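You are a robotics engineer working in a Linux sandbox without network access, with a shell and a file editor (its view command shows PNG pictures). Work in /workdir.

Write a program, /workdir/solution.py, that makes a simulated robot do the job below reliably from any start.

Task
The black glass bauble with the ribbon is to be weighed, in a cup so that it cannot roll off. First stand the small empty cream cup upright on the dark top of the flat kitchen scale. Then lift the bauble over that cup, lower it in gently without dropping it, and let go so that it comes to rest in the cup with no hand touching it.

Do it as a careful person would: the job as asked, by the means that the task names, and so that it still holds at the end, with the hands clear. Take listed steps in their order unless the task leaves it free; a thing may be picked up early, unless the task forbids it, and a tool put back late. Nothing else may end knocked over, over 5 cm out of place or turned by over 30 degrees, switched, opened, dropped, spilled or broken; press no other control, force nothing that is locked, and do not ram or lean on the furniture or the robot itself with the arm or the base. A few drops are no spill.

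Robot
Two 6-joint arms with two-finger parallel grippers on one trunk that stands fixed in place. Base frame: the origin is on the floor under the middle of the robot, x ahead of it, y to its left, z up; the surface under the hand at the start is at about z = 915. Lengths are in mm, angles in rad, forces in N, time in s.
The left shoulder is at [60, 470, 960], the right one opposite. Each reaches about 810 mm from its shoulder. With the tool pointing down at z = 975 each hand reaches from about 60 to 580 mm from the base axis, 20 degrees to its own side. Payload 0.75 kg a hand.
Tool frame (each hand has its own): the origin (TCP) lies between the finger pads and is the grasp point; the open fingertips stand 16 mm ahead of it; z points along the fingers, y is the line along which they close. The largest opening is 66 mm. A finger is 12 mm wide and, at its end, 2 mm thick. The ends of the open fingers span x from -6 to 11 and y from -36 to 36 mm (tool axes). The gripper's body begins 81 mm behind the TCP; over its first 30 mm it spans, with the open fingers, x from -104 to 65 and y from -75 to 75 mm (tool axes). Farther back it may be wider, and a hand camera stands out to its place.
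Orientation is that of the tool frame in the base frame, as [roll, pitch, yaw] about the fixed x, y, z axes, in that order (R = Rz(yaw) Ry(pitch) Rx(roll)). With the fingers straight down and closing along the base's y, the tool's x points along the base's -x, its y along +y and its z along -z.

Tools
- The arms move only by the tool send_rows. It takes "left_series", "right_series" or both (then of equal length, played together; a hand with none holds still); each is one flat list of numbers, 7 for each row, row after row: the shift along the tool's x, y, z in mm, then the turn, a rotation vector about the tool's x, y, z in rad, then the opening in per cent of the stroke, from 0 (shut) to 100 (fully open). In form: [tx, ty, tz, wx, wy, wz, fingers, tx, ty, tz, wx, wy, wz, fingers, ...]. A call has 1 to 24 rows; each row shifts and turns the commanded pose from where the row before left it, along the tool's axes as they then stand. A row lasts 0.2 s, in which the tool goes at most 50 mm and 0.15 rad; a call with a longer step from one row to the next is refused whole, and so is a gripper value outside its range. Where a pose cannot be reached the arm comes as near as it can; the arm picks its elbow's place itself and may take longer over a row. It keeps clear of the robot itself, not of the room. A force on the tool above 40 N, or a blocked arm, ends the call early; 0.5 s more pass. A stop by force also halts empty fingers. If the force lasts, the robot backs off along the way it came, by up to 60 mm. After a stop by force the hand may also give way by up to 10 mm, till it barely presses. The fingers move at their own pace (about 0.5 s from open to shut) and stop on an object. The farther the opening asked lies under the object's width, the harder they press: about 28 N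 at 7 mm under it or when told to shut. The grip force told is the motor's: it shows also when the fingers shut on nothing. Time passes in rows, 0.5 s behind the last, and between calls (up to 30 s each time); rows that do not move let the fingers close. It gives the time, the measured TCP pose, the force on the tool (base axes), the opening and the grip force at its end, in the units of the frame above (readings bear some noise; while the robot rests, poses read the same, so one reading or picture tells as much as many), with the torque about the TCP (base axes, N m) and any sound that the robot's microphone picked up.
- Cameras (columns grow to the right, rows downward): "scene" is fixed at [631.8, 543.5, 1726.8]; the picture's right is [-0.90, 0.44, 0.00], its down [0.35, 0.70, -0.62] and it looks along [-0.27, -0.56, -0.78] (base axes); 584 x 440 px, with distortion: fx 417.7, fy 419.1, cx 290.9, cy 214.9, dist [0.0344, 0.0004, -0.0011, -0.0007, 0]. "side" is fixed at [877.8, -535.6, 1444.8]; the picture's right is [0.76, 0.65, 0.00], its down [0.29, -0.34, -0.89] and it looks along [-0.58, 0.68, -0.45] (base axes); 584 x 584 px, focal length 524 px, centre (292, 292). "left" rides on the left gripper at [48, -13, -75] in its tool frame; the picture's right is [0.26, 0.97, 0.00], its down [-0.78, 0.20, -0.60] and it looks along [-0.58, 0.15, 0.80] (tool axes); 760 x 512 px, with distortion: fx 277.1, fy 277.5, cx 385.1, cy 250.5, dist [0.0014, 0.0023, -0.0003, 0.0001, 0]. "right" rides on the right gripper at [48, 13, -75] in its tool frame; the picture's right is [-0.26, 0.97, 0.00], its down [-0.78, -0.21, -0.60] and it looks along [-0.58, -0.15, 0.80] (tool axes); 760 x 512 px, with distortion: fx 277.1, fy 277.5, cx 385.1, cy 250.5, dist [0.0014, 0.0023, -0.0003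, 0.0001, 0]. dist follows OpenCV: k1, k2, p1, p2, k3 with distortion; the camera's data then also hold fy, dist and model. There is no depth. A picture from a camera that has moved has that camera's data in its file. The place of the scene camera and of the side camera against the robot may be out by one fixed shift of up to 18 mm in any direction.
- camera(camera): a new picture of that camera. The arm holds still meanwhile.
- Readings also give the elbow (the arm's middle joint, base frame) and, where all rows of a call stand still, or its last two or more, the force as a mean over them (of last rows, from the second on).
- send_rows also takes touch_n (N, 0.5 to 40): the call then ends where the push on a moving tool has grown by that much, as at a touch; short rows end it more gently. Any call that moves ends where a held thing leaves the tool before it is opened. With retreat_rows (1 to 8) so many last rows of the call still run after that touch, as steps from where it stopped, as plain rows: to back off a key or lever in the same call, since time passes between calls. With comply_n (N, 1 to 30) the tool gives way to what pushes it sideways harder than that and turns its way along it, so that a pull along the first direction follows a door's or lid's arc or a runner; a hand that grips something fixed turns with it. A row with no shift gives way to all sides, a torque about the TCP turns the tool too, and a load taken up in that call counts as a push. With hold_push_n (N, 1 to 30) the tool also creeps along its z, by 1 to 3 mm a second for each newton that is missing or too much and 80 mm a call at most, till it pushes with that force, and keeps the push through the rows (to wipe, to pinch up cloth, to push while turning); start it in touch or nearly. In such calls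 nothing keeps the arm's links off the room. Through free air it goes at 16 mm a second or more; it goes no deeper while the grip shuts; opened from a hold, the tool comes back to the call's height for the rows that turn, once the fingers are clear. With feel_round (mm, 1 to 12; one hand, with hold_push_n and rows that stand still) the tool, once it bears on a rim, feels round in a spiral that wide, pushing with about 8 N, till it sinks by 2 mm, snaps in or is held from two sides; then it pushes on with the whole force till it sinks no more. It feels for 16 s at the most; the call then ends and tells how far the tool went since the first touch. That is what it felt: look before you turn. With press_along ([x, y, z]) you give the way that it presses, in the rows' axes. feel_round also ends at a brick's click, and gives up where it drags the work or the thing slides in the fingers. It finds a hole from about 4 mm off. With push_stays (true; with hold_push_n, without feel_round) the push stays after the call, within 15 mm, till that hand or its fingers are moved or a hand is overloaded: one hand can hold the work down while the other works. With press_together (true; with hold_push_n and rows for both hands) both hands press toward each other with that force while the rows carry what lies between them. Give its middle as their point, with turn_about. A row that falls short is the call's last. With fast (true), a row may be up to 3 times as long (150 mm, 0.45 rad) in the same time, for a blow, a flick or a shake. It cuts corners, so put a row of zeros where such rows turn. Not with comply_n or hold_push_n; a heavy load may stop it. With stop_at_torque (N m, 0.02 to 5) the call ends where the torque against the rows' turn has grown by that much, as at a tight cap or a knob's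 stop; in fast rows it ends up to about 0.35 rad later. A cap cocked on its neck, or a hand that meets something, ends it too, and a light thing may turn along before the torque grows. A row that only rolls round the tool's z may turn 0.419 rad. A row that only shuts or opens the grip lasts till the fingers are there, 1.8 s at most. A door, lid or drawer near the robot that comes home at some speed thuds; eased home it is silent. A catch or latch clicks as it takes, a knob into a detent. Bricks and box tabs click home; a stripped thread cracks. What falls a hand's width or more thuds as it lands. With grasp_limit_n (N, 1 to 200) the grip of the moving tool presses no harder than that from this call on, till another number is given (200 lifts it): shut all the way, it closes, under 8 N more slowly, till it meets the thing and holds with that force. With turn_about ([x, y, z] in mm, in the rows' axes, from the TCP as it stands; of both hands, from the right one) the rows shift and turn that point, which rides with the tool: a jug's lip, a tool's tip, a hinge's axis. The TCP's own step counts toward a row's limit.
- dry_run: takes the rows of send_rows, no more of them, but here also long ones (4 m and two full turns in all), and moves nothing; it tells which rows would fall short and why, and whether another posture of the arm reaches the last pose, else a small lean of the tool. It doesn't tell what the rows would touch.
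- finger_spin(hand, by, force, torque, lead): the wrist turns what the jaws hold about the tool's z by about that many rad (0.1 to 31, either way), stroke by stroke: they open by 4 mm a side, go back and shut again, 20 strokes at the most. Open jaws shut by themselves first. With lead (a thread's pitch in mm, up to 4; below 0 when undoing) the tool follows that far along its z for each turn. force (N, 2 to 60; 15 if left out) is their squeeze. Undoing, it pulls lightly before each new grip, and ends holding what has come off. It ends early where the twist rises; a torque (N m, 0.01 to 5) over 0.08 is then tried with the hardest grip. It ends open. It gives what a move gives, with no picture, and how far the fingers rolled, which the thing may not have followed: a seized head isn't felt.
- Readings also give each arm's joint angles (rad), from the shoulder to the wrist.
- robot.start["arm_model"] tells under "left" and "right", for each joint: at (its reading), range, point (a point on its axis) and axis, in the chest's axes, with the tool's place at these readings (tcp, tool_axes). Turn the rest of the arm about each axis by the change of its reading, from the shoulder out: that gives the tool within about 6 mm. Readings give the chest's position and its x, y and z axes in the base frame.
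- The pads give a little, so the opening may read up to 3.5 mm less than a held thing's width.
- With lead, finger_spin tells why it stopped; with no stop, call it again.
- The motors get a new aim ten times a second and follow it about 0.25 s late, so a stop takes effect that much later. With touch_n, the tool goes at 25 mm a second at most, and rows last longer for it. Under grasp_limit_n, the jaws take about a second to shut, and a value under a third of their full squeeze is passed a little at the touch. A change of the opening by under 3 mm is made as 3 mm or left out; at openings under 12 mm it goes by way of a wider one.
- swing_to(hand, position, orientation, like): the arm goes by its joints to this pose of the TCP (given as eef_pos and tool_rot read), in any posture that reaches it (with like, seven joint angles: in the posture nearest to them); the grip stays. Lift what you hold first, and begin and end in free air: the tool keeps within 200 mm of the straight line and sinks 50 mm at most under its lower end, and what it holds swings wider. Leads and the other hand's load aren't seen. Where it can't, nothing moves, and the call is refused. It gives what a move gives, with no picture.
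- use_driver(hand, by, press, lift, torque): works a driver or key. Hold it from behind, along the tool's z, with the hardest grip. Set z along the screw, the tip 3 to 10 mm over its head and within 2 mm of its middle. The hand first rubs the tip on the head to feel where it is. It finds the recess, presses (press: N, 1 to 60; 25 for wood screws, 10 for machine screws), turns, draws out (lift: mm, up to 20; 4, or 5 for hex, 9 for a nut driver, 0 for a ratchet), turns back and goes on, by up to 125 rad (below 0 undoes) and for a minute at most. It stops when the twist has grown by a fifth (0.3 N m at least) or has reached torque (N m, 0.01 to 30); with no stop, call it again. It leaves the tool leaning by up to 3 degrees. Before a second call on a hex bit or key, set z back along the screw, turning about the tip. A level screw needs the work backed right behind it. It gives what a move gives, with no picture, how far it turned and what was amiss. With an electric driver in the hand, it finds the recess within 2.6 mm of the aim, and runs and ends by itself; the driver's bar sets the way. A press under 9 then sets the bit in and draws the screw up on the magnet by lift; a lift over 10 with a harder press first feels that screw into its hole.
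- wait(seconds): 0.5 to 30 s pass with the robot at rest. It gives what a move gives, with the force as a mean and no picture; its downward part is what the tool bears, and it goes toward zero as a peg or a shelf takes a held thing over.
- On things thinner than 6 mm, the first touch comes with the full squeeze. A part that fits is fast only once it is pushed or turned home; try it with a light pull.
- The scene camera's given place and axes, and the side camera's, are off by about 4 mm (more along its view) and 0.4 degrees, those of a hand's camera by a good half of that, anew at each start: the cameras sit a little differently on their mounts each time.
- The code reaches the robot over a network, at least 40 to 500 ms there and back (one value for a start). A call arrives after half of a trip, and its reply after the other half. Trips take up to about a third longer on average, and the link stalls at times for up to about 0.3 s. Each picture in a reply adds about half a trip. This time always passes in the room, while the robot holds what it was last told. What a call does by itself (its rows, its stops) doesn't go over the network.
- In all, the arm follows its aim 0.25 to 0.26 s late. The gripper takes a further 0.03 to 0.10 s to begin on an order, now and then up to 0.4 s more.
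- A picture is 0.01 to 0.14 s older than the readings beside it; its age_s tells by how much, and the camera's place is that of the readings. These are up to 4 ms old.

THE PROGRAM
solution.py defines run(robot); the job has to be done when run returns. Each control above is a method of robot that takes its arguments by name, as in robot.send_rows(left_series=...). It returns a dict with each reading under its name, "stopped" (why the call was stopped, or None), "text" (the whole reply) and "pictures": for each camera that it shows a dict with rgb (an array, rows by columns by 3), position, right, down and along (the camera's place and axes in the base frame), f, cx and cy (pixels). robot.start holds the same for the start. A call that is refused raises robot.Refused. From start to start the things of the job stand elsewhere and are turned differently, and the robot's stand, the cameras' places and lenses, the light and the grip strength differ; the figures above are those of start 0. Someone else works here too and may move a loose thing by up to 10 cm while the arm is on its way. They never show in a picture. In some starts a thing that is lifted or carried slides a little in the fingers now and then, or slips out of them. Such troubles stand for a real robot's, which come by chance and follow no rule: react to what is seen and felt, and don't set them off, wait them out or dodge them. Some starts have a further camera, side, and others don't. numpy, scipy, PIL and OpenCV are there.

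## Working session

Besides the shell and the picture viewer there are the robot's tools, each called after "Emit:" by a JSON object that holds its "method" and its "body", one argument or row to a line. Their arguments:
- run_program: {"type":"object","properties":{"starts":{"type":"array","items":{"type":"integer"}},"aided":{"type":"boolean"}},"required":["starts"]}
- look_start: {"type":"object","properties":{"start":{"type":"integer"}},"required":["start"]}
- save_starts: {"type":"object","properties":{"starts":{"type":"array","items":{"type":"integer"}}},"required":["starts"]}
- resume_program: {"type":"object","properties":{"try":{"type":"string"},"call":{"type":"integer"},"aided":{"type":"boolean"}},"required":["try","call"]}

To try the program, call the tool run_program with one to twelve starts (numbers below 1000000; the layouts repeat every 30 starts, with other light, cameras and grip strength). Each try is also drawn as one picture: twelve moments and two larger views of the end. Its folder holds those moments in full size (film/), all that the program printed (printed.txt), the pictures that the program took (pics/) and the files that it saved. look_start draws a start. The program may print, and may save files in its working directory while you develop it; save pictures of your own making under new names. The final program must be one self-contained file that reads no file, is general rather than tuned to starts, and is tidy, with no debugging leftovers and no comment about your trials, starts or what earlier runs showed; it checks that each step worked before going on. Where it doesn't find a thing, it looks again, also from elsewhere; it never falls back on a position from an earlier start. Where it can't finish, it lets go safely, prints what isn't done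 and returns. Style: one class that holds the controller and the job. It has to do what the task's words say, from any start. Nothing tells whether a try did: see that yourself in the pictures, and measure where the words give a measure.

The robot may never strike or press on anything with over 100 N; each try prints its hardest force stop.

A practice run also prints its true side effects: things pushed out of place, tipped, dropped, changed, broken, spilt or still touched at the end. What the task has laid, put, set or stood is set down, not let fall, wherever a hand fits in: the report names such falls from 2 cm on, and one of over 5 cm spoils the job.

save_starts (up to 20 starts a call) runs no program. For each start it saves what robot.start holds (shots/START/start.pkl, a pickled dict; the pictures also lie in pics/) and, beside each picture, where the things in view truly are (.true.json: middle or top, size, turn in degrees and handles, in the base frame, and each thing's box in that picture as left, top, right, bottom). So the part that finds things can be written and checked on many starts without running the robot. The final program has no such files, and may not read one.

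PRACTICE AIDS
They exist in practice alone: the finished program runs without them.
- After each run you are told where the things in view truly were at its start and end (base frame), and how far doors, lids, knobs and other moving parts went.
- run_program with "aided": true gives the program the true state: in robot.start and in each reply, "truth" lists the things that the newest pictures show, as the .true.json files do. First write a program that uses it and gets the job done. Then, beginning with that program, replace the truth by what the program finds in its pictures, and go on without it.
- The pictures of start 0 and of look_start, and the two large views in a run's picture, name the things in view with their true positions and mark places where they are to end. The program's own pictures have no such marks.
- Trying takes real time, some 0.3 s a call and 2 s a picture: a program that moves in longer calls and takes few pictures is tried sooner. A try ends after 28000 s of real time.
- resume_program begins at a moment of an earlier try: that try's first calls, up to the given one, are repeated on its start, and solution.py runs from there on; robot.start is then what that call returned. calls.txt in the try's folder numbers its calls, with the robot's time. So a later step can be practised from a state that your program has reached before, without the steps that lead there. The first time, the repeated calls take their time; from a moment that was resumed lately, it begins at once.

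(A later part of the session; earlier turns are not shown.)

```bash
cd /workdir && cat part_job.py
```

```text
SHOULDER = np.array([60.0, 470.0, 960.0])
UPPER_ARM, FOREARM, HAND_LENGTH = 306.0, 300.0, 200.0
LONGEST, FOLDED = 594.0, 40.0
TRAVEL_HEIGHT = 1175.0
FULL_OPENING = 66.0
PAN_MIDDLE = [[0, -18]]
HAND_SPHERES = np.array([[5, 30, -10, 18], [5, -30, -10, 18], [5, 45, -50, 25], [5, -45, -50, 25],
                         [30, 45, -100, 36], [30, -45, -100, 36], [-30, 45, -100, 36], [-30, -45, -100, 36],
                         [-75, 0, -100, 40], [45, 0, -75, 22], [0, 0, -160, 55]], float)


def outward(hand, point):
    """The level direction from a hand's shoulder to a point, and the distance."""
    way = (point[:3] - hand.shoulder) * [1, 1, 0]
    return unit(way), np.linalg.norm(way)


def tool_axes(hand, pose):
    """A pose is (x, y, z, tilt, roll): the tool leans away from its shoulder, in the plane of the arm."""
    way, _ = outward(hand, pose)
    return Rotation.from_euler("ZYZ", [np.arctan2(way[1], way[0]), np.pi - pose[3], pose[4]]).as_matrix()


def pose_of(hand, position, axes):
    way, _ = outward(hand, position)
    side = np.cross(UP, way)
    return np.r_[position, np.arctan2(way @ axes[:, 2], -axes[2, 2]), np.arctan2(*(side @ axes)[:2])]


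def moved(hand, pose, back=0.0, up=0.0):
    """This pose or place drawn back toward the shoulder and raised."""
    return np.r_[pose[:3] - back * outward(hand, pose)[0] + up * UP, pose[3:]]


def overreach(hand, pose, spare=0.0):
    """How far a pose lies beyond the arm's reach; below zero, how far too near the shoulder."""
    wrist = outward(hand, pose)[1] - HAND_LENGTH * np.sin(pose[3])
    rise = pose[2] + HAND_LENGTH * np.cos(pose[3]) - hand.shoulder[2]
    return wrist - np.clip(wrist, FOLDED, np.sqrt(max((LONGEST - spare) ** 2 - rise ** 2, FOLDED ** 2)))


def in_reach(hand, pose, spare=0.0):
    return moved(hand, pose, back=overreach(hand, pose, spare))


def arm_spheres(hand, pose):
    """The hand and the arm at a pose, as rows of centre and radius."""
    axes = tool_axes(hand, pose)
    wrist = pose[:3] - HAND_LENGTH * axes[:, 2]
    span = np.linalg.norm(wrist - hand.shoulder)
    line = (wrist - hand.shoulder) / span
    foot = (span ** 2 + UPPER_ARM ** 2 - FOREARM ** 2) / (2 * span)
    bend = np.cross(line, np.cross(UP, outward(hand, pose)[0]))
    elbow = hand.shoulder + foot * line + np.sqrt(max(UPPER_ARM ** 2 - foot ** 2, 0)) * bend
    links = np.r_[np.linspace(wrist, elbow, 7), np.linspace(elbow, hand.shoulder, 7)]
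    return np.r_[np.c_[pose[:3] + HAND_SPHERES[:, :3] @ axes.T, HAND_SPHERES[:, 3]],
                 np.c_[links, np.full(len(links), 40)]]


def thing_spheres(thing, foot):
    return np.c_[foot[:3] + thing.spheres[:, :1] * UP, thing.spheres[:, 1]]


def room_between(spheres, others):
    apart = np.linalg.norm(spheres[:, None, :3] - others[:, :3], axis=-1)
    return np.min(apart - spheres[:, 3:] - others[:, 3])


def hold_for(thing, tilt, side):
    """The thing's foot and axis in the tool's frame when it is taken with this tilt, on this side."""
    axis = -np.array([np.sin(tilt), 0, np.cos(tilt)])
    return np.r_[np.array([5, -side * thing.grip_radius, 2]) - thing.grip_height * axis, axis]


def pose_for(hand, hold, foot):
    """The pose, as the arm reads it, at which a thing that is held so stands upright at this foot."""
    anchor, axis = hand.twist @ hold[:3], hand.twist @ unit(hold[3:])
    pose = np.r_[foot[:3], np.arccos(-axis[2]), np.arctan2(axis[1], -axis[0])]
    for _ in range(4):
        pose[:3] = foot[:3] - hand.shift - tool_axes(hand, pose) @ anchor
    return pose


class Setback(Exception):
    """A step did not work out."""


class Weighing:
    """Drives both arms by sight, and stands the cup on the scale and the bauble in the cup."""

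    def __init__(self, robot):
        self.robot = robot
        self.readings = robot.start
        self.scale = SimpleNamespace(
            name="scale", likeness=scale_likeness, chance=2.8, typical=4.5, place=None)
        self.cup = SimpleNamespace(
            name="cup", likeness=cup_likeness, chance=3.5, typical=5.5, place=None,
            spheres=np.array([[22, 42], [46, 44]]), tilts=np.radians([25, 30, 35, 40, 45, 50]), sides=(1, -1),
            grip_radius=CUP_RADIUS - CUP_WALL / 2 - 1, grip_height=CUP_HEIGHT - 7, opening=44, squeeze=200,
            parting=30)
        self.bauble = SimpleNamespace(
            name="bauble", likeness=bauble_likeness, chance=2.5, typical=4.0, place=None,
            spheres=np.array([[22, 24], [60, 20], [100, 26], [135, 20], [165, 20]]),
            tilts=np.radians([60, 65, 70]), sides=(0,), grip_radius=0, grip_height=66, opening=FULL_OPENING,
            squeeze=15, parting=40)
        self.hands = [self.make_hand("left", 1), self.make_hand("right", -1)]
        self.views = {}
        self.fixed_cameras = {}
        self.counter_map = None

    # The arms

    def make_hand(self, name, side):
        hand = SimpleNamespace(name=name, side=side, shoulder=SHOULDER * [1, side, 1], shift=np.zeros(3),
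                               twist=np.eye(3), opening=self.readings[name + "_grip_width"], hold=None)
        hand.aim = position, axes = self.read(hand)
        view = make_view(self.robot.start["pictures"][name])
        hand.lens, hand.lens_axes = (view.pos - position) @ axes, axes.T @ view.axes
        hand.true_lens = hand.lens + lens_error(view, position, axes, hand.opening)
        return hand

    def read(self, hand):
        return (np.array(self.readings[hand.name + "_eef_pos"], float),
                Rotation.from_euler("xyz", self.readings[hand.name + "_tool_rot"]).as_matrix())

    def pose(self, hand):
        return pose_of(hand, *self.read(hand))

    def aim(self, hand):
        return pose_of(hand, *hand.aim)

    def send(self, hand, poses, openings=None, **options):
        """Command these poses, one to a row."""
        rows = []
        for pose, opening in zip(poses, [hand.opening] * len(poses) if openings is None else openings):
            position, axes = hand.aim
            hand.aim, hand.opening = (pose[:3], tool_axes(hand, pose)), opening
            rows.append(np.r_[(pose[:3] - position) @ axes, Rotation.from_matrix(axes.T @ hand.aim[1]).as_rotvec(),
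                              min(100 * opening / FULL_OPENING, 100)])
        for first in range(0, len(rows), 24):
            series = np.ravel(rows[first:first + 24]).tolist()
            self.readings = self.robot.send_rows(**{hand.name + "_series": series}, **options)
            if self.readings["stopped"]:
                hand.aim = self.read(hand)
                raise Setback(f"the {hand.name} arm was stopped: {self.readings['stopped']}")

    def drive(self, hand, *stations, pace=25.0):
        """Move the aim through these poses in straight lines, by at most `pace` mm a row."""
        poses = [self.aim(hand)]
        for station in stations:
            way = station - poses[-1]
            radius = max(min(outward(hand, station)[1], outward(hand, poses[-1])[1]), 50)
            turn = np.abs(way[3:]).sum() + np.linalg.norm(way[:2]) / radius
            steps = int(max(np.linalg.norm(way[:3]) / pace, turn / 0.12)) + 1
            poses += list(np.linspace(poses[-1], station, steps + 1)[1:])
        self.send(hand, poses[1:])

    def reach(self, hand, pose, pace=15.0):
        """Bring the reading to a pose nearby, making up for the give of the joints."""
        pose = in_reach(hand, pose)
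        for _ in range(4):
            self.drive(hand, in_reach(hand, self.aim(hand) + pose - self.pose(hand), spare=-8), pace=pace)
            if np.linalg.norm((pose - self.pose(hand))[:3]) < 2.5:
                break

    def travel(self, hand, pose):
        """Take an empty hand to a pose, over the top of everything on the counter."""
        start = self.aim(hand)
        if np.linalg.norm((pose - start)[:3]) > 5:
            overhead = [in_reach(hand, np.r_[p[:2], max(p[2], TRAVEL_HEIGHT), p[3:]], 30) for p in (start, pose)]
            self.drive(hand, *overhead, in_reach(hand, pose), pace=35)

    def park(self, hand):
        self.travel(hand, np.r_[hand.shoulder[:2] + [250, 0], TRAVEL_HEIGHT, 0.4, 0])

    def set_fingers(self, hand, opening, steps=1, **options):
        openings = np.r_[np.linspace(hand.opening, opening, steps + 1)[1:], opening, opening]
        self.send(hand, [self.aim(hand)] * len(openings), openings, **options)

    # The cameras

    def fixed_view(self, name, picture):
        view = make_view(picture)
        view.pos, view.axes = self.fixed_cameras.get(name, (view.pos, view.axes))
        return view

    def hand_view(self, hand, picture):
        """A hand's view. Where the counter's grain places it, it also tells where the hand truly is."""
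        view = make_view(picture)
        axes = view.axes @ hand.lens_axes.T
        position = view.pos - axes @ hand.lens

        def mount(twist):
            view.tcp, view.tool = position + hand.shift, axes @ twist
            view.pos, view.axes = view.tcp + view.tool @ hand.true_lens, view.tool @ hand.lens_axes

        mount(hand.twist)
        hide_fingers(view, view.tcp, view.tool, self.readings[hand.name + "_grip_width"])
        view.placed = False
        for guess in ([0, 0, 0], [0, 0.07, 0], [0, -0.07, 0], [0.07, 0, 0], [-0.07, 0, 0]):
            mount(hand.twist @ Rotation.from_rotvec(guess).as_matrix())
            if register(view, self.counter_map):
                tool = view.axes @ hand.lens_axes.T
                hand.twist, hand.shift = axes.T @ tool, view.pos - tool @ hand.true_lens - position
                view.placed = True
                break
        mount(hand.twist)
        view.pose = pose_of(hand, position, axes)
        return view

    def look(self, hand):
        self.views[hand.name] = self.hand_view(hand, self.robot.camera(camera=hand.name)["pictures"][hand.name])
        return self.views[hand.name]

    def look_around(self):
        """Forget the old views and take new ones with the fixed cameras."""
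        self.views = {name: self.fixed_view(name, self.robot.camera(camera=name)["pictures"][name])
                      for name in self.fixed_cameras}

    def map_counter(self):
        """Map the counter's grain from the scene camera, and place the other cameras on that map."""
        pictures = self.robot.start["pictures"]
        self.views = {"scene": self.fixed_view("scene", pictures["scene"])}
        self.counter_map, _ = plan_view(self.views["scene"])
        if "side" in pictures:
            view = self.fixed_view("side", pictures["side"])
            if register(view, self.counter_map):
                self.views["side"] = view
                self.counter_map = extend_map(self.counter_map, view)
        self.fixed_cameras = {name: (view.pos, view.axes) for name, view in self.views.items()}
        for hand in self.hands:
            view = self.hand_view(hand, pictures[hand.name])
            if view.placed:
                self.views[hand.name] = view
                self.counter_map = extend_map(self.counter_map, view)

    def calibrate(self):
        """Shift and size the map so that it agrees with where the arms read their hands to be."""
        self.map_counter()
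        placed = [hand for hand in self.hands if hand.name in self.views]
        if placed:
            read = np.array([self.read(hand)[0] for hand in placed])
            mapped = read + [hand.shift for hand in placed]
            true_foot, foot = (np.r_[points[:, :2].mean(0), COUNTER] for points in (read, mapped))
            size = np.clip(np.linalg.norm(mapped - foot) / np.linalg.norm(read - true_foot), 0.97, 1.03)
            self.fixed_cameras = {name: (true_foot + (position - foot) / size, axes)
                                  for name, (position, axes) in self.fixed_cameras.items()}
            for hand in self.hands:
                hand.shift = np.zeros(3)
            self.map_counter()

    # Finding things

    def off_scale(self, points):
        """How far these points lie outside the scale's outline, seen from above."""
        ahead = unit(self.scale.place[3:])
        local = (points[..., :3] - self.scale.place[:3]) @ np.c_[np.cross(ahead, UP), ahead]
        return np.max(np.abs(local) - SCALE_HALF, -1)

    def trial_places(self, thing, middle, radius):
        step = 10 if thing is self.scale else 4
        low, high = np.maximum(middle[:2] - radius, [220, -650]), np.minimum(middle[:2] + radius, [820, 650])
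        x, y = np.meshgrid(*(np.arange(a, b + 1, step) for a, b in zip(low, high)))
        feet = np.c_[x.ravel(), y.ravel(), np.full(x.size, COUNTER)]
        if thing is self.scale:
            return np.concatenate([np.c_[feet, np.tile([np.cos(a), np.sin(a), 0], (len(feet), 1))]
                                   for a in np.radians(np.arange(0, 180, 10))])
        feet[self.off_scale(feet) < 0, 2] += SCALE_HEIGHT
        return np.c_[feet, np.tile(UP, (len(feet), 1))]

    def fit(self, thing, view, place, spread=3.0, depth=0.0):
        """The best place for a thing near a guess, and how much it looks like it: 0 by chance, 1 as a rule."""
        turn = 0.015 * spread * np.abs(np.cross(place[3:], UP))
        place, score = climb(lambda places: thing.likeness(view, places), place,
                             np.r_[spread, spread, depth, turn * (turn == turn.max())])
        return np.r_[place[:3], unit(place[3:])], (score - thing.chance) / (thing.typical - thing.chance)

    def weigh_up(self, thing, guess):
        """The evidence of all views for a thing near this guess, and its place in the most telling one."""
        fits = [(*self.fit(thing, view, guess), zoom(view, guess[:3]))
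                for view in self.views.values() if in_view(view, guess)]
        place = max(fits, key=lambda fit: fit[1] * fit[2], default=[guess])[0]
        return sum(max(score, 0) for _, score, _ in fits), place

    def search(self, thing, middle, radius):
        """Look for a thing within a radius, in the views at hand. Tells whether it is there."""
        trials = self.trial_places(thing, middle, radius)
        best, found = 0.45, None
        for view in self.views.values():
            places = trials[in_view(view, trials)]
            if len(places):
                scores = in_batches(lambda batch: thing.likeness(view, batch), places)
                guesses = peaks(places, scores, 25, 3 if radius < 200 else 6)
                if thing is self.scale:
                    guesses += [guess * [1, 1, 1, -1, -1, 1] for guess in guesses]
                for guess in guesses:
                    guess, score = self.fit(thing, view, guess)
                    if score > 0:
                        evidence, place = self.weigh_up(thing, guess)
                        if evidence > best:
                            best, found = evidence, place
            if best > 1.2:
                break
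        if found is not None:
            thing.place = found
        return found is not None

    def find_again(self, thing):
        """Find a thing where it was or near there, in the views at hand."""
        if thing.place is None:
            return False
        evidence, place = self.weigh_up(thing, thing.place)
        if evidence > 0.7:
            thing.place = place
            return True
        return self.search(thing, thing.place, 140)

    def find(self, thing):
        """Find a thing anywhere on the counter, if need be with the hands' cameras from several places."""
        if self.find_again(thing) or self.search(thing, np.zeros(2), np.inf):
            return
        for hand in self.hands:
            self.park(hand)
        self.look_around()
        for hand in self.hands:
            for spot in ([300, 400], [300, 250], [230, 150], [300, 550]):
                self.travel(hand, np.r_[spot[0], hand.side * spot[1], TRAVEL_HEIGHT, 0.3, 0])
                self.look(hand)
                if self.search(thing, np.zeros(2), np.inf):
                    return
            self.park(hand)
        raise Setback(f"the {thing.name} is nowhere to be seen")

    def watch(self, thing, hand):
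        """Look at a thing that stands before the hand, and correct its place."""
        view = self.look(hand)
        place, score = self.fit(thing, view, thing.place, 4, 2)
        if score < 0.6:
            trials = thing.place + np.c_[np.mgrid[-18:19:3, -18:19:3, -6:7:3].reshape(3, -1).T, np.zeros((845, 3))]
            place, score = self.fit(thing, view, trials[thing.likeness(view, trials).argmax()], 3, 2)
        if score < -1:
            raise Setback(f"the {thing.name} is not where it was")
        thing.place = place
        return view

    def watch_held(self, thing, hand):
        """Look at the thing in the hand, and correct how it is held."""
        view = self.look(hand)
        return view

    # Planning

    def room_at(self, hand, hold, feet, thing):
        """The least room that arm and load leave to the other thing, with the load at these feet."""
        other = self.bauble if thing is self.cup else self.cup
        if other.place is None:
            return np.inf
        obstacle = thing_spheres(other, other.place)
        return min(room_between(np.r_[arm_spheres(hand, pose_for(hand, hold, foot)), thing_spheres(thing, foot)],
                                obstacle) for foot in feet)

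    def goal_for(self, thing, hand):
        """Where the thing's foot is to come to rest."""
        if thing is self.bauble:
            return self.cup.place[:3] + CUP_FLOOR * UP
        middle = on_scale(self.scale.place[None], PAN_MIDDLE)[0, 0]
        far = max(self.hands, key=lambda hand: outward(hand, middle)[1])
        return moved(far, middle, back=np.clip(outward(far, middle)[1] - 700, 0, 15))

    def choose_hold(self, thing, hand, feet):
        """The cost and the hold with which this hand best has the thing at all these feet, if any."""
        choices = []
        for tilt in thing.tilts:
            for side in thing.sides:
                hold = hold_for(thing, tilt, side)
                if not any(overreach(hand, pose_for(hand, hold, foot + 10 * UP), 4) for foot in feet):
                    room = self.room_at(hand, hold, [foot + CUP_HEIGHT * 1.4 * UP * (thing is self.bauble)
                                                     for foot in feet], thing)
                    cost = (np.degrees(tilt - thing.tilts[0]) + 2 * max(50 - room, 0) + 3 * (side == hand.side))
                    choices.append((cost, hold))
        return min(choices, key=lambda choice: choice[0], default=(np.inf, None))

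    def bare_spots(self):
        """Spots of the counter between the arms on which two views agree that nothing stands."""
        def local(a, b):
            return cv2.blur(a * b, (15, 15))

        scene, *others = (plan_view(view)[0] for view in self.views.values())
        agreement = np.max([local(scene, other) / np.sqrt(local(scene, scene) * local(other, other) + 1e-8)
                            for other in others], 0)
        bare = cv2.blur((agreement > 0.35).astype(np.float32), (45, 45))
        x, y = np.mgrid[330:600:25, -175:176:25].reshape(2, -1)
        spots = np.c_[x, y, np.full(len(x), COUNTER)]
        cells = ((spots[:, :2] - MAP_ORIGIN) / MAP_CELL).astype(int)
        doubt = 1 - bare[cells[:, 0], cells[:, 1]]
        free = self.off_scale(spots) > 60
        return spots[free], doubt[free]

    def plan(self, thing):
        """The hand and hold to take a thing with, and a spot at which to leave it for the other hand, if needed."""
        start = thing.place[:3]
        choices = [(*self.choose_hold(thing, hand, [start, self.goal_for(thing, hand)]), hand, None)
                   for hand in self.hands]
        if min(choice[0] for choice in choices) > 40:
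            for spot, doubt in zip(*self.bare_spots()):
                for hand, other in (self.hands, self.hands[::-1]):
                    cost, hold = self.choose_hold(thing, hand, [start, spot])
                    if hold is not None and np.linalg.norm(spot - start) > 30:
                        cost += self.choose_hold(thing, other, [spot, self.goal_for(thing, other)])[0]
                        choices.append((cost + 40 + 100 * doubt + np.linalg.norm(spot - start) / 20, hold, hand, spot))
        cost, hold, hand, spot = min(choices, key=lambda choice: choice[0])
        if cost == np.inf:
            raise Setback(f"the {thing.name} or its goal is out of reach")
        return hand, hold, spot

    # Handling things

    def pick(self, thing, hand, hold):
        def pose_at(stand_off):
            return pose_for(hand, hold + [0, 0, stand_off, 0, 0, 0], thing.place)

        self.travel(hand, pose_at(145))
        self.watch(thing, hand)
        self.set_fingers(hand, thing.opening)
        for stand_off in (58, 0):
            for _ in range(4):
                self.reach(hand, pose_at(stand_off))
                miss = self.watch(thing, hand).pose - in_reach(hand, pose_at(stand_off))
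                if np.linalg.norm(miss[:3]) < (7 if stand_off else 4) and np.abs(miss[3:]).max() < 0.06:
                    break
        self.set_fingers(hand, 0, steps=5, grasp_limit_n=thing.squeeze)
        hand.hold = hold
        self.watch_held(thing, hand)
        self.reach(hand, pose_for(hand, hand.hold, thing.place[:3] + 25 * UP), pace=8)
        self.watch_held(thing, hand)

    def carry(self, thing, hand, spot):
        goal = self.goal_for(thing, hand) if spot is None else spot
        over = 25 + (CUP_HEIGHT - CUP_FLOOR if thing is self.bauble and spot is None else 0)
        start = np.r_[thing.place[:2], COUNTER + 45]
        before = moved(hand, goal, back=95, up=over)
        self.drive(hand, *(in_reach(hand, pose_for(hand, hand.hold, foot))
                           for foot in (start, np.r_[before[:2], start[2]], before)), pace=15)
        if spot is None:
            self.look_around()
        self.watch_held(thing, hand)
        if spot is None:
            if thing is self.cup:
                self.find_again(self.scale)
            else:
                self.find_again(self.cup)
            goal = self.goal_for(thing, hand)
        for height in [over, 8] if over < 50 else [over, 45, 8]:
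            for _ in range(3):
                self.reach(hand, pose_for(hand, hand.hold, goal + height * UP), pace=10)
                miss = self.watch_held(thing, hand).pose - in_reach(hand, pose_for(hand, hand.hold, goal + height * UP))
                if np.linalg.norm(miss[:2]) < 4:
                    break
        for _ in range(5):
            self.drive(hand, moved(hand, self.aim(hand), up=-4))
            self.watch_held(thing, hand)
        thing.place = np.r_[goal, UP]

    def let_go(self, thing, hand):
        self.set_fingers(hand, thing.parting, steps=4)
        hand.hold = None
        self.look(hand)
        pose = self.pose(hand)
        back = np.r_[-tool_axes(hand, pose)[:, 2], 0, 0]
        self.reach(hand, moved(hand, pose, up=6) + 12 * back)
        self.set_fingers(hand, thing.opening)
        self.look(hand)
        self.drive(hand, in_reach(hand, moved(hand, pose, up=16) + 145 * back), pace=15)
        self.set_fingers(hand, FULL_OPENING)

    def move(self, thing):
        hand, hold, spot = self.plan(thing)
        for other in self.hands:
            if other is not hand:
                self.park(other)
        self.pick(thing, hand, hold)
        self.carry(thing, hand, spot)
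        self.let_go(thing, hand)
        self.look_around()
        self.look(hand)
        return spot is None

    def run(self):
        self.calibrate()
        for thing in (self.scale, self.cup, self.bauble):
            self.find(thing)
        for thing in (self.cup, self.bauble):
            while not self.move(thing):
                self.find(thing)
            if thing is self.cup:
                self.find(thing)
        for hand in self.hands:
            self.park(hand)


def run(robot):
    Weighing(robot).run()
```

```bash
cd /workdir && cat debug.py rl.py calls.py jl.py t17.py
```

```text
# ---- development only ----
import pickle as _pickle, time as _time, traceback as _tb
np.set_printoptions(precision=2, suppress=True, linewidth=200)
_LOG, _EV = [], []


class _Robot:
    def __init__(s, robot):
        s.r, s.start, s.Refused, s.n = robot, robot.start, robot.Refused, 0
        _LOG.append(("start", {}, robot.start))

    def __getattr__(s, name):
        def call(**kw):
            reply = getattr(s.r, name)(**kw)
            s.n += 1
            _LOG.append((name, kw, {k: v for k, v in reply.items() if k != "text" or reply["stopped"] or "sound" in v}))
            if reply["stopped"] or "sound" in reply["text"]:
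                print("   !!", s.n, reply["stopped"], [l for l in reply["text"].split("\n") if "sound" in l])
            return reply
        return call


def _truth(name):
    key = {"cup": "tasting cup", "bauble": "glass bauble", "scale": "kitchen scale"}[name]
    for t in _LOG[-1][2].get("truth", []):
        if t["name"] == key:
            return np.r_[t["centre"][:2], t["foot_top_z"][0], t["tilt"]]


def _wrap(name, show):
    old = getattr(Weighing, name, None)
    if old is None:
        return

    def new(self, *a, **kw):
        try:
            out = old(self, *a, **kw)
        except Setback as e:
            print(f"{self.robot.n:3d} {name} raised: {e}")
            raise
        text = show(self, out, *a, **kw)
        if text:
            print(f"{self.robot.n:3d} {name} {text}")
        return out
    setattr(Weighing, name, new)


def _look(self, v, hand):
    _EV.append(dict(n=self.robot.n, hand=hand.name, pos=v.pos, axes=v.axes, tcp=v.tcp, tool=v.tool, placed=v.placed, hold=hand.hold,
                    opening=self.readings[hand.name + "_grip_width"], places={t.name: t.place for t in (self.cup, self.bauble, self.scale)}))
    r = self.readings
    return (f"{hand.name[0]} {'' if v.placed else 'UNPLACED'} tcp {np.round(v.tcp, 1)} lag {np.round(v.pose[:3] - hand.aim[0], 1)} shift {np.round(hand.shift, 1)} "
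            f"tw {np.round(np.degrees(Rotation.from_matrix(hand.twist).as_rotvec()), 1)} t/r {np.round(np.degrees(v.pose[3:]))} F {np.round(r[hand.name + '_contact_force'])} "
            f"w {r[hand.name + '_grip_width']} {r[hand.name + '_finger_force']}")


def _held(self, v, thing, hand, *a, **kw):
    return f"hold {hand.hold} foot {np.round(v.tcp + v.tool @ hand.hold[:3], 1)} axis {v.tool @ hand.hold[3:]} q {getattr(self, '_q', 0):.2f} true {_truth(thing.name)}"


_fit = Weighing.fit


def _fit2(self, *a, **kw):
    out = _fit(self, *a, **kw)
    self._q = out[1]
    return out


Weighing.fit = _fit2
_wrap("look", _look)
_wrap("watch", lambda self, v, thing, hand, *a: f"{thing.name} {thing.place[:3]} q {self._q:.2f} true {_truth(thing.name)}")
_wrap("watch_held", _held)
_wrap("search", lambda self, ok, thing, m, r, *a, **k: f"{thing.name} r {r} {ok} {thing.place}")
_wrap("find_again", lambda self, ok, thing: thing.place is not None and f"{thing.name} {ok} {thing.place} {[(n, round(float(_fit(self, thing, v, thing.place)[1]), 2)) for n, v in self.views.items()]}")
_wrap("plan", lambda self, out, thing: f"{thing.name} {out[0].name} hold {out[1]} tilt {np.degrees(np.arccos(-out[1][5])):.0f} spot {out[2]}")
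_wrap("calibrate", lambda self, out: f"{[(h.shift, h.true_lens - h.lens) for h in self.hands]} {list(self.views)}")


def run(robot):
    t = _time.time()
    job = Weighing(_Robot(robot))
    try:
        job.run()
    except Exception:
        print(_tb.format_exc())
    print("real", round(_time.time() - t), "clock", job.readings["clock"], "calls", job.robot.n)
    for name, kw, reply in _LOG:
        reply["pictures"] = {c: {k: v for k, v in p.items() if k != "rgb"} for c, p in reply.get("pictures", {}).items()}
    _pickle.dump((_LOG, _EV, job.counter_map.astype(np.float16), job.fixed_cameras, [vars(h) for h in job.hands]), open("log.pkl", "wb"))
# load a logged run: views of every hand look, with overlays
import pickle,json,glob,cv2,numpy as np,sys,os
from core import *
from mont import mont,lab
np.set_printoptions(precision=2,suppress=True,linewidth=200)
def load_run(d):
    log,ev,M,fixed,hands=pickle.load(open(f'runs/{d}/log.pkl','rb'))
    return SimpleNamespace(d=d,log=log,ev=ev,M=M.astype(np.float32),fixed=fixed,hands={h['name']:SimpleNamespace(**h) for h in hands})
def picture(R,n,cam):
    p=dict(R.log[n][2]['pictures'][cam]);k=sum(cam in l[2]['pictures'] for l in R.log[:n]);p['rgb']=cv2.imread(sorted(glob.glob(f'runs/{R.d}/pics/*_{cam}.png'))[k])[...,::-1].copy();return p
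def view_of(R,e):
    p=picture(R,e['n'],e['hand']);v=make_view(p);v.pos,v.axes,v.tcp,v.tool,v.rgb=e['pos'],e['axes'],e['tcp'],e['tool'],p['rgb']
    hide_fingers(v,v.tcp,v.tool,e['opening']);return v
def true(R,n,key):
    for t in R.log[n][2].get('truth',[]):
        if t['name']==key:return t
def draw(im,v,curve,col):
    for u in project(v,curve).reshape(-1,2):
        if np.abs(u).max()<3000:cv2.circle(im,tuple(np.round(u*4).astype(int)),5,col,-1,cv2.LINE_AA,2)
def overlay(v,name,place,im=None,col=(0,255,0)):
    im=v.rgb.copy() if im is None else im;f,a=place[None,:3],unit(place[None,3:])
    if name=='cup':
        draw(im,v,cup_outline(v,f,a),col);fr,sd=facing(v,f,a);t=np.linspace(0,6.28,40)[:,None]
        draw(im,v,f+66*a+37.7*(np.cos(t)*fr[0]+np.sin(t)*sd[0]),col)
    elif name=='bauble':draw(im,v,bauble_outline(v,f,a),col)
    else:draw(im,v,on_scale(place[None],scale_outline()),col)
    return im
def held_place(e):return np.r_[e['tcp']+e['tool']@e['hold'][:3],e['tool']@e['hold'][3:]]
def sheet(R,evs,name='v/a.png',cols=3,k=0.75):
    ims=[]
    for e in evs:
        v=view_of(R,e);im=(255*(v.rgb/255.)**0.75).astype(np.uint8)
        held=None if e['hold'] is None else 'cup' if abs(e['hold'][1])>20 else 'bauble'
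        for n,p in e['places'].items():
            if n==held:overlay(v,n,held_place(e),im,(255,0,0))
            elif p is not None and in_view(v,p):overlay(v,n,p,im)
        ims.append(lab(cv2.resize(im[::-1,::-1],None,fx=k,fy=k,interpolation=cv2.INTER_AREA),f"{e['n']}"))
    if name:mont(ims,cols,name)
    return ims
if __name__=='__main__':
    ims=[]
    for a in sys.argv[1:]:
        d,_,ns=a.partition(':');R=load_run(d);ns=[int(x) for x in ns.split(',')] if ns else None
        ims+=sheet(R,[e for e in R.ev if ns is None or e['n'] in ns],None,k=0.75)
    if len(ims)>9:ims=[cv2.resize(i,None,fx=2/3,fy=2/3,interpolation=cv2.INTER_AREA) for i in ims]
    mont(ims,2 if len(ims)<=4 else 3 if len(ims)<=9 else 4,'v/a.png')
from rl import *
R=load_run(sys.argv[1]);a,b=int(sys.argv[2]),int(sys.argv[3])
rd=lambda l,h:(np.array(l[h+'_eef_pos']),Rotation.from_euler('xyz',l[h+'_tool_rot']).as_matrix())
aim={h:rd(R.log[0][2],h) for h in('left','right')};last=R.log[0][2]
for n,(name,kw,r) in enumerate(R.log):
    if name!='send_rows':continue
    h='left' if 'left_series' in kw else 'right';p,A=aim[h];p0=p
    for row in np.reshape(kw[h+'_series'],(-1,7)):p=p+A@row[:3];A=A@Rotation.from_rotvec(row[3:6]).as_matrix()
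    aim[h]=p,A;q,B=rd(r,h)
    if a<=n<=b:print(n,h[0],len(kw[h+'_series'])//7,'t',r['clock'],'cmd',np.round(p-p0,1),'went',np.round(q-rd(last,h)[0],1),'lag',np.round(q-p,1),'rot',np.round(np.degrees(Rotation.from_matrix(A.T@B).as_rotvec()),1),'F',np.round(r[h+'_contact_force']),r[h+'_grip_width'])
    last=r
    if r['stopped']:aim[h]=q,B
from rl import *
rd=lambda l,h:(np.array(l[h+'_eef_pos']),Rotation.from_euler('xyz',l[h+'_tool_rot']).as_matrix())
def ik(hand,pose):
    way,r=outward(hand,pose);w=r-200*np.sin(pose[3]);z=pose[2]+200*np.cos(pose[3])-960;s=min(np.hypot(w,z),605.9)
    up=np.arctan2(w,z)-np.arccos((s*s+306**2-300**2)/(2*s*306));bend=np.pi-np.arccos((306**2+300**2-s*s)/(2*306*300))
    return np.array([np.arctan2(way[1],way[0]),up,bend,np.pi-pose[3]-up-bend,pose[4]])
def series(d):
    R=load_run(d);aim={h:rd(R.log[0][2],h) for h in('left','right')};last=R.log[0][2];out=[]
    for n,(name,kw,r) in enumerate(R.log):
        if name!='send_rows':continue
        h='left' if 'left_series' in kw else 'right';p,A=aim[h];H=R.hands[h];c0=ik(H,pose_of(H,p,A));path=[]
        for row in np.reshape(kw[h+'_series'],(-1,7)):p=p+A@row[:3];A=A@Rotation.from_rotvec(row[3:6]).as_matrix();path.append(ik(H,pose_of(H,p,A)))
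        aim[h]=p,A;q=ik(H,pose_of(H,*rd(r,h)));q0=ik(H,pose_of(H,*rd(last,h)))
        out.append(dict(n=n,h=h,c0=c0,c=path[-1],q=q,q0=q0,path=np.array(path),r=r,j=np.array(r[h+'_joint angles']),w=r[h+'_grip_width']));last=r
        if r['stopped']:aim[h]=rd(r,h)
    return out
if __name__=='__main__':
    np.set_printoptions(precision=0,suppress=True,linewidth=200,formatter={'float':lambda x:'%5.0f'%x})
    for o in series(sys.argv[1]):
        if int(sys.argv[2])<=o['n']<=int(sys.argv[3]):
            print('%3d'%o['n'],o['h'][0],'cmd',1e3*(o['c']-o['c0']),'went',1e3*(o['q']-o['q0']),'lag',1e3*(o['q']-o['c']),'q',1e3*o['q'][1:4],1e3*(o['j'][[1,3,5]]+[.196,-.196,0]-o['q'][1:4]),'%.0f'%o['w'])
# offline: survey + plan on saved starts
import sys,time,types
from util import *
import core
from core import *
np.set_printoptions(precision=1,suppress=True,linewidth=200)
for s in range(int(sys.argv[1]),int(sys.argv[2]),int(sys.argv[3])):
    st=load(s);T=truth(s);t=time.time()
    if len(sys.argv)>4:del st['pictures']['side']
    J=Weighing(types.SimpleNamespace(start=st));J.calibrate();o=f'{s} {len(J.views)}'
    for th,k in((J.scale,'kitchen scale pan'),(J.cup,'tasting cup'),(J.bauble,'glass bauble')):
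        ok=J.search(th,np.zeros(2),np.inf)
        o+=f' | {th.name} '+(f"{th.place[:2]-(T[k]['centre'][:2] if 'centre' in T[k] else np.add(T[k]['top'][:2],[0,18]))} {J.weigh_up(th,th.place)[0]:.1f}" if ok else 'MISSED')
    if J.scale.place[4]<.99:o+=' FLIP'
    t1=time.time()
    try:
        h,hold,spot=J.plan(J.cup);o+=f' || {h.name[0]} {np.degrees(np.arccos(-hold[5])):.0f} {hold[1]:.0f} {spot}'
        J.cup.place=np.r_[J.goal_for(J.cup,h),UP]
        h,hold,spot=J.plan(J.bauble);o+=f' {h.name[0]} {np.degrees(np.arccos(-hold[5])):.0f} {spot}'
    except Exception as e:o+=repr(e)
    print(o,'%.0f+%.0fs'%(t1-t,time.time()-t1),flush=True)
```

```bash
cd /workdir && ls runs runs/* | head -60; OMP_NUM_THREADS=1 python jl.py $(ls runs | tail -1) 0 200 | head -120
```

```text
runs:
003_start2
006_start10
006_start2
007_start10
007_start2

runs/003_start2:
calls.txt
film
film.png
log.pkl
pics
printed.txt
solution.py

runs/006_start10:
calls.txt
film
film.png
log.pkl
pics
printed.txt
solution.py

runs/006_start2:
calls.txt
film
film.png
log.pkl
pics
printed.txt
solution.py

runs/007_start10:
calls.txt
film
film.png
log.pkl
pics
printed.txt
solution.py

runs/007_start2:
calls.txt
film
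film.png
log.pkl
pics
printed.txt
solution.py
  1 l cmd [   -1  -221   179  -366    -3] went [   -2  -211   174  -360     0] lag [   -0    10    -5     6     3] q [ -344  1536  1560] [    1    -1     0] 66
  2 r cmd [ -329  -366   744  -849  -908] went [ -327  -346   734  -836  -903] lag [    2    21   -12    14     7] q [   29  1504  1168] [   -1    -0     0] 66
  4 r cmd [    0     0     0     0     0] went [   -1    -3     7    -6    -1] lag [    1    18    -6     8     6] q [   26  1511  1162] [    1    -2     2] 44
  5 r cmd [    2   120    83  -198   -40] went [    1    89    78  -193   -32] lag [   -1   -14   -11    13    15] q [  114  1589   970] [    2    -1     0] 44
  6 r cmd [    2    35    -1    -2    -9] went [   -0    33     6    -8   -15] lag [   -3   -16    -5     8     8] q [  147  1595   962] [    0    -2     3] 44
  8 r cmd [    2   119    33  -150     3] went [    5   121    35  -154    -2] lag [    0   -15    -2     4     4] q [  268  1630   808] [    0     0     0] 44
 10 r cmd [    9    14   -23    11    23] went [    8    17    -7     2    19] lag [   -1   -12    14    -5    -1] q [  285  1623   810] [    0    -2     2] 44
 11 r cmd [    1    -2   -16     9     5] went [    1    -1   -13     3     9] lag [   -1   -10    18   -11     3] q [  284  1610   812] [    1    -3     3] 44
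 13 r cmd [  -17    -1    12   -13   -10] went [  -14     2    -3    -5    -7] lag [    1    -8     2    -3     5] q [  286  1607   808] [    1    -2     0] 44
 14 r cmd [   -3    -2    15    -8    -2] went [   -1     0    15    -8    -4] lag [    3    -5     2    -4     4] q [  286  1622   799] [    1    -1    -0] 44
 16 r cmd [   37   -12    -4    14     2] went [   33    -0     1    11     1] lag [   -1     6     7    -7     3] q [  286  1623   810] [    1    -2     2] 44
 17 r cmd [    4   -11    -6     3     1] went [    4     1    -2     8     4] lag [   -2    18    10    -1     6] q [  286  1621   819] [    1    -0     0] 44
 18 r cmd [    1   -11    -4    -6    -3] went [    1    -3    -3     3    -5] lag [   -1    25    11     7     5] q [  283  1618   821] [   -0    -1    -1] 44
 19 r cmd [   -1    -8    -0    -8     2] went [    2   -13     1    -9     4] lag [    2    21    12     7     7] q [  270  1618   813] [    1    -1     0] 44
 21 r cmd [    0     0     0     0     0] went [   -1    -3    -0    -6    -3] lag [    1    18    11     1     3] q [  267  1618   807] [    2    -2     1] 0
 23 r cmd [   42   -35   -36    75    21] went [   39   -34   -28    64    22] lag [   -2    19    19   -10     4] q [  234  1590   870] [    0    -1     1] 0
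 24 r cmd [    3    -3    -5    11    -1] went [    4    -4    -5    14    -3] lag [   -1    17    19    -7     2] q [  229  1585   884] [    2    -1     1] 0
 26 r cmd [  175   221  -313   123    -0] went [  174   192  -321   132    -0] lag [   -2   -11    10     1     2] q [  422  1264  1016] [   -1    -1     2] 0
 30 r cmd [   -9   379  -599   218    -2] went [   -5   371  -580   204    -5] lag [    2   -19    30   -13    -1] q [  793   683  1220] [    0    -1     0] 0
 32 r cmd [   -6    -9    17   -11    10] went [   -4     0    -0    -1     9] lag [    3    -9    12    -4    -2] q [  793   683  1218] [    2    -3     4] 0
 34 r cmd [   -1   -12    78   -66    -1] went [   -1     2    67   -58     1] lag [    3     4     2     4    -0] q [  795   750  1160] [    1    -2     1] 0
 35 r cmd [   -0   -13    10    -8    -2] went [   -1     1     6    -5    -1] lag [    2    18    -1     7     1] q [  796   757  1155] [    0     0    -1] 0
 36 r cmd [    1   -13     2    -2    -1] went [   -1    -1     7    -6    -1] lag [    0    30     4     3     0] q [  794   764  1149] [    1    -2     1] 0
 37 r cmd [    2   -11    -6     5     0] went [    0    -5     0     2     0] lag [   -2    36    11    -0     0] q [  790   764  1151] [    1    -2     1] 0
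 39 r cmd [    0    -1    15   -14     0] went [    0    -2    -1    -4     1] lag [   -2    36    -5    10     1] q [  788   764  1147] [    1    -2     0] 0
 41 r cmd [    0    -1    15   -14     0] went [    0    -2    17   -17     0] lag [   -1    34    -3     7     1] q [  786   781  1130] [    2    -3     3] 0
 43 r cmd [    0    -1    14   -14     0] went [   -0    -2    15   -12    -0] lag [   -1    32    -3     8     1] q [  783   795  1117] [    1    -1     2] 0
 45 r cmd [    0    -0    14   -14     0] went [    0    -0     9   -14     0] lag [   -1    32    -7     8     1] q [  783   805  1103] [    1    -1     2] 0
 47 r cmd [    0    -0    13   -13     0] went [    1    -2    21   -17     1] lag [   -0    30     0     4     2] q [  781   825  1086] [    1    -3     3] 0
 49 r cmd [    0     0     0     0     0] went [    0    -1     6    -1     2] lag [    0    29     6     3     4] q [  780   831  1085] [    2    -2     1] 30
 51 r cmd [   -0   -22   -19    41    -0] went [    0   -19   -10    36    -1] lag [    1    33    15    -2     4] q [  761   821  1121] [    2    -5     3] 30
 52 r cmd [   -0    -5    -6     4     1] went [   -0    -8    -6     5     0] lag [    1    29    15    -1     3] q [  753   815  1126] [    2    -2     1] 30
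 53 r cmd [    0     0     0     0     0] went [   -1    -1    -1    -1    -2] lag [   -0    28    14    -1     1] q [  752   814  1126] [    1    -1     1] 44
 55 r cmd [    1  -140  -143   328     4] went [    0  -147  -131   323     1] lag [   -1    21    26    -7    -1] q [  605   683  1448] [    1    -3     2] 44
 56 r cmd [    0     0     0     0     0] went [    0    -7    -2    -0     1] lag [   -0    14    24    -7    -1] q [  598   681  1448] [    3    -4     2] 66
 60 r cmd [ -788  -938   884    99    37] went [ -798  -945   862   106    34] lag [  -10     7     2     0    -3] q [ -347  1543  1554] [    0     1    -1] 66
 61 l cmd [ -500  -243   829 -1266   -11] went [ -503  -248   812 -1257    -9] lag [   -2    -5   -12    10     4] q [ -602  2358   298] [    0    -1     2] 66
 63 l cmd [    0     0     0     0     0] went [   -3     0     4    -3     1] lag [   -5    -5    -9     6     4] q [ -602  2361   295] [    2    -0    -2] 66
 64 l cmd [  -19   349   -54  -279    32] went [  -11   344   -37  -270    33] lag [    4   -10     8    16     5] q [ -258  2325    25] [    2    -1    -1] 66
 65 l cmd [   -8     2   -14    -9    -1] went [   -7     3   -15    -7    -1] lag [    4    -8     7    18     5] q [ -254  2309    18] [    1    -0    -1] 66
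 67 l cmd [    4    49   -18   -37    -7] went [   -3    50   -11   -52    -5] lag [   -2    -7    14     2     6] q [ -204  2298   -34] [    0    -2     3] 66
 69 l cmd [   -2   243  -109  -126    -4] went [    0   241  -113  -115    -1] lag [    0   -10    10    13     9] q [   36  2185  -149] [    1    -0     1] 66
 71 l cmd [   -7    41   -32   -15    -5] went [   -8    43   -32   -17    -7] lag [   -1    -8    10    11     7] q [   79  2153  -166] [    2    -2    -0] 66
 73 l cmd [   -0   -14     5    10     2] went [   -2     0    -1    -1     3] lag [   -3     7     4    -1     8] q [   79  2152  -167] [    2    -2     1] 66
 74 l cmd [    2   -14     6    12    -1] went [    4    -1    -1    11    -2] lag [   -0    20    -3    -2     7] q [   78  2151  -156] [    1    -1     1] 66
 75 l cmd [   -3   -13     7     1     1] went [   -0    -9     1     8    -3] lag [    2    25    -9     5     3] q [   69  2152  -148] [    1    -1     1] 66
 77 l cmd [    0     0     0     0     0] went [   -3    -6     4     0     4] lag [   -1    19    -5     5     8] q [   63  2156  -148] [   -0    -1     1] 15
 79 l cmd [    2   -58   -38    93    -0] went [    6   -53   -23    88    -3] lag [    2    24    11    -0     5] q [   10  2133   -60] [   -1    -1     2] 15
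 80 l cmd [   -4    -5   -15     4     2] went [   -2    -7   -15     8     2] lag [    4    22    11     3     5] q [    3  2118   -52] [    1    -1     1] 15
 82 l cmd [ -165  -169   168    37     6] went [ -165  -193   150    35     8] lag [    4    -3    -6     2     6] q [ -190  2269   -17] [   -0    -1     3] 15
 84 l cmd [   10   326  -298   -25    -4] went [    6   328  -281   -25    -1] lag [    0    -1    11     2     9] q [  138  1987   -41] [    0    -1     1] 15
 85 l cmd [    3    -1   -17    -1    -3] went [    3     0   -15    -1    -4] lag [    0     0    12     2     8] q [  138  1972   -42] [   -0    -0     2] 15
 87 l cmd [   -7    28    27   -57     1] went [   -6    27     5   -48    -0] lag [    1    -0   -10    11     7] q [  166  1977   -90] [    0    -0     1] 15
 88 l cmd [   -1     2    22    -9     1] went [   -0     1    25   -18     3] lag [    2    -1    -7     2     8] q [  166  2002  -108] [   -0    -2     3] 15
 90 l cmd [    0     8     6   -15    -0] went [   -0     5     4    -3    -0] lag [    1    -4    -9    13     8] q [  171  2006  -111] [    1    -1     1] 15
 92 l cmd [    0     9     6   -15    -0] went [   -1    10     5   -10    -0] lag [    0    -3   -10    17     8] q [  181  2011  -122] [    1    -1    -0] 15
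 94 l cmd [    0     9     6   -15    -0] went [   -0     7     5   -13    -1] lag [    0    -5   -12    19     7] q [  188  2015  -135] [    1    -0    -1] 15
 96 l cmd [    0     9     6   -15    -0] went [   -0     4     3   -18     4] lag [   -0   -10   -15    15    11] q [  192  2018  -153] [    1    -1    -1] 15
 98 l cmd [    0     9     6   -15    -0] went [    0     3     4   -17    -1] lag [    0   -16   -16    13    10] q [  195  2022  -170] [    1    -1     1] 15
100 l cmd [    0     0     0     0     0] went [    0     0     1    -1    -1] lag [    0   -15   -16    12     9] q [  195  2023  -171] [    1    -2     2] 40
102 l cmd [   -0   -57    22    35     0] went [   -0    -9    26    22     3] lag [    0    32   -12    -2    12] q [  186  2048  -149] [    1    -1     1] 40
103 l cmd [    0   -46    -7    15    -3] went [    3   -49     1    17    -5] lag [    3    29    -4     1    10] q [  137  2049  -132] [    0    -1     3] 40
104 l cmd [   -3     3    -6    -4     2] went [   -3    -2     0     4    -0] lag [    2    24     2     9     8] q [  134  2049  -127] [    1    -2     1] 40
105 l cmd [    0     5    -6    -8     2] went [    2    -0    -2    -4     1] lag [    4    18     6    13     7] q [  134  2048  -132] [    1    -1     1] 40
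106 l cmd [    0     0     0     0    -0] went [    1     0    -2    -3     1] lag [    5    19     5    10     8] q [  134  2046  -135] [    1    -1     1] 66
108 l cmd [    2  -516   200   351     8] went [   -2  -515   190   330     5] lag [    1    20    -6   -12     5] q [ -381  2236   195] [    1    -3     2] 66
109 l cmd [    0     0     0     0     0] went [    0    -1     1     2     1] lag [    1    18    -4    -9     5] q [ -382  2237   197] [   -0    -2    -0] 66
113 l cmd [  695    46  -700  1348   -19] went [  687    21  -686  1354   -24] lag [   -6    -7     9    -3     0] q [ -361  1551  1551] [   -0    -0     1] 66
116 l cmd [ -284    65   -67   102    -0] went [ -274    59   -61    95    -0] lag [    3   -13    15    -9    -0] q [ -302  1490  1647] [    1    -2     2] 66
118 l cmd [ -458   236  -192   -44     0] went [ -461   238  -188   -39     1] lag [   -0   -11    20    -4     1] q [  -64  1302  1608] [    2    -1     1] 66
120 l cmd [ -341   121  -122     1    -0] went [ -338   126  -124     4     1] lag [    2    -6    17    -1     2] q [   62  1178  1612] [   -0     0     1] 66
122 l cmd [ 1404  -347   307    40    -0] went [ 1393  -343   294    47    -9] lag [   -9    -1     4     6    -7] q [ -281  1472  1659] [    1     1     1] 66
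124 l cmd [ -322   -75    74   -99    -0] went [ -310   -58    61  -101     4] lag [    3    16    -9     4    -3] q [ -338  1533  1558] [    0     1    -1] 66
125 r cmd [  284    65   -67   102     0] went [  285    56   -64   101     2] lag [   -9   -18    16    -3     1] q [ -307  1491  1653] [   -0     1     0] 66
127 r cmd [  458   236  -192   -44    -0] went [  466   228  -189   -34    -0] lag [   -1   -26    19     6     1] q [  -78  1302  1618] [    0    -1     2] 66
129 r cmd [  341   121  -122     1    -0] went [  340   116  -111    -8    -1] lag [   -2   -30    30    -3    -0] q [   38  1191  1611] [    1     1     0] 66
131 r cmd [-1404  -347   307    40    -0] went [-1419  -328   294    48   -13] lag [  -17   -10    17     5   -13] q [ -290  1485  1658] [    1    -0     2] 66
133 r cmd [  322   -75    74   -99     0] went [  322   -63    61  -100     9] lag [  -16     1     5     5    -4] q [ -353  1547  1559] [    1     1     0] 66
```

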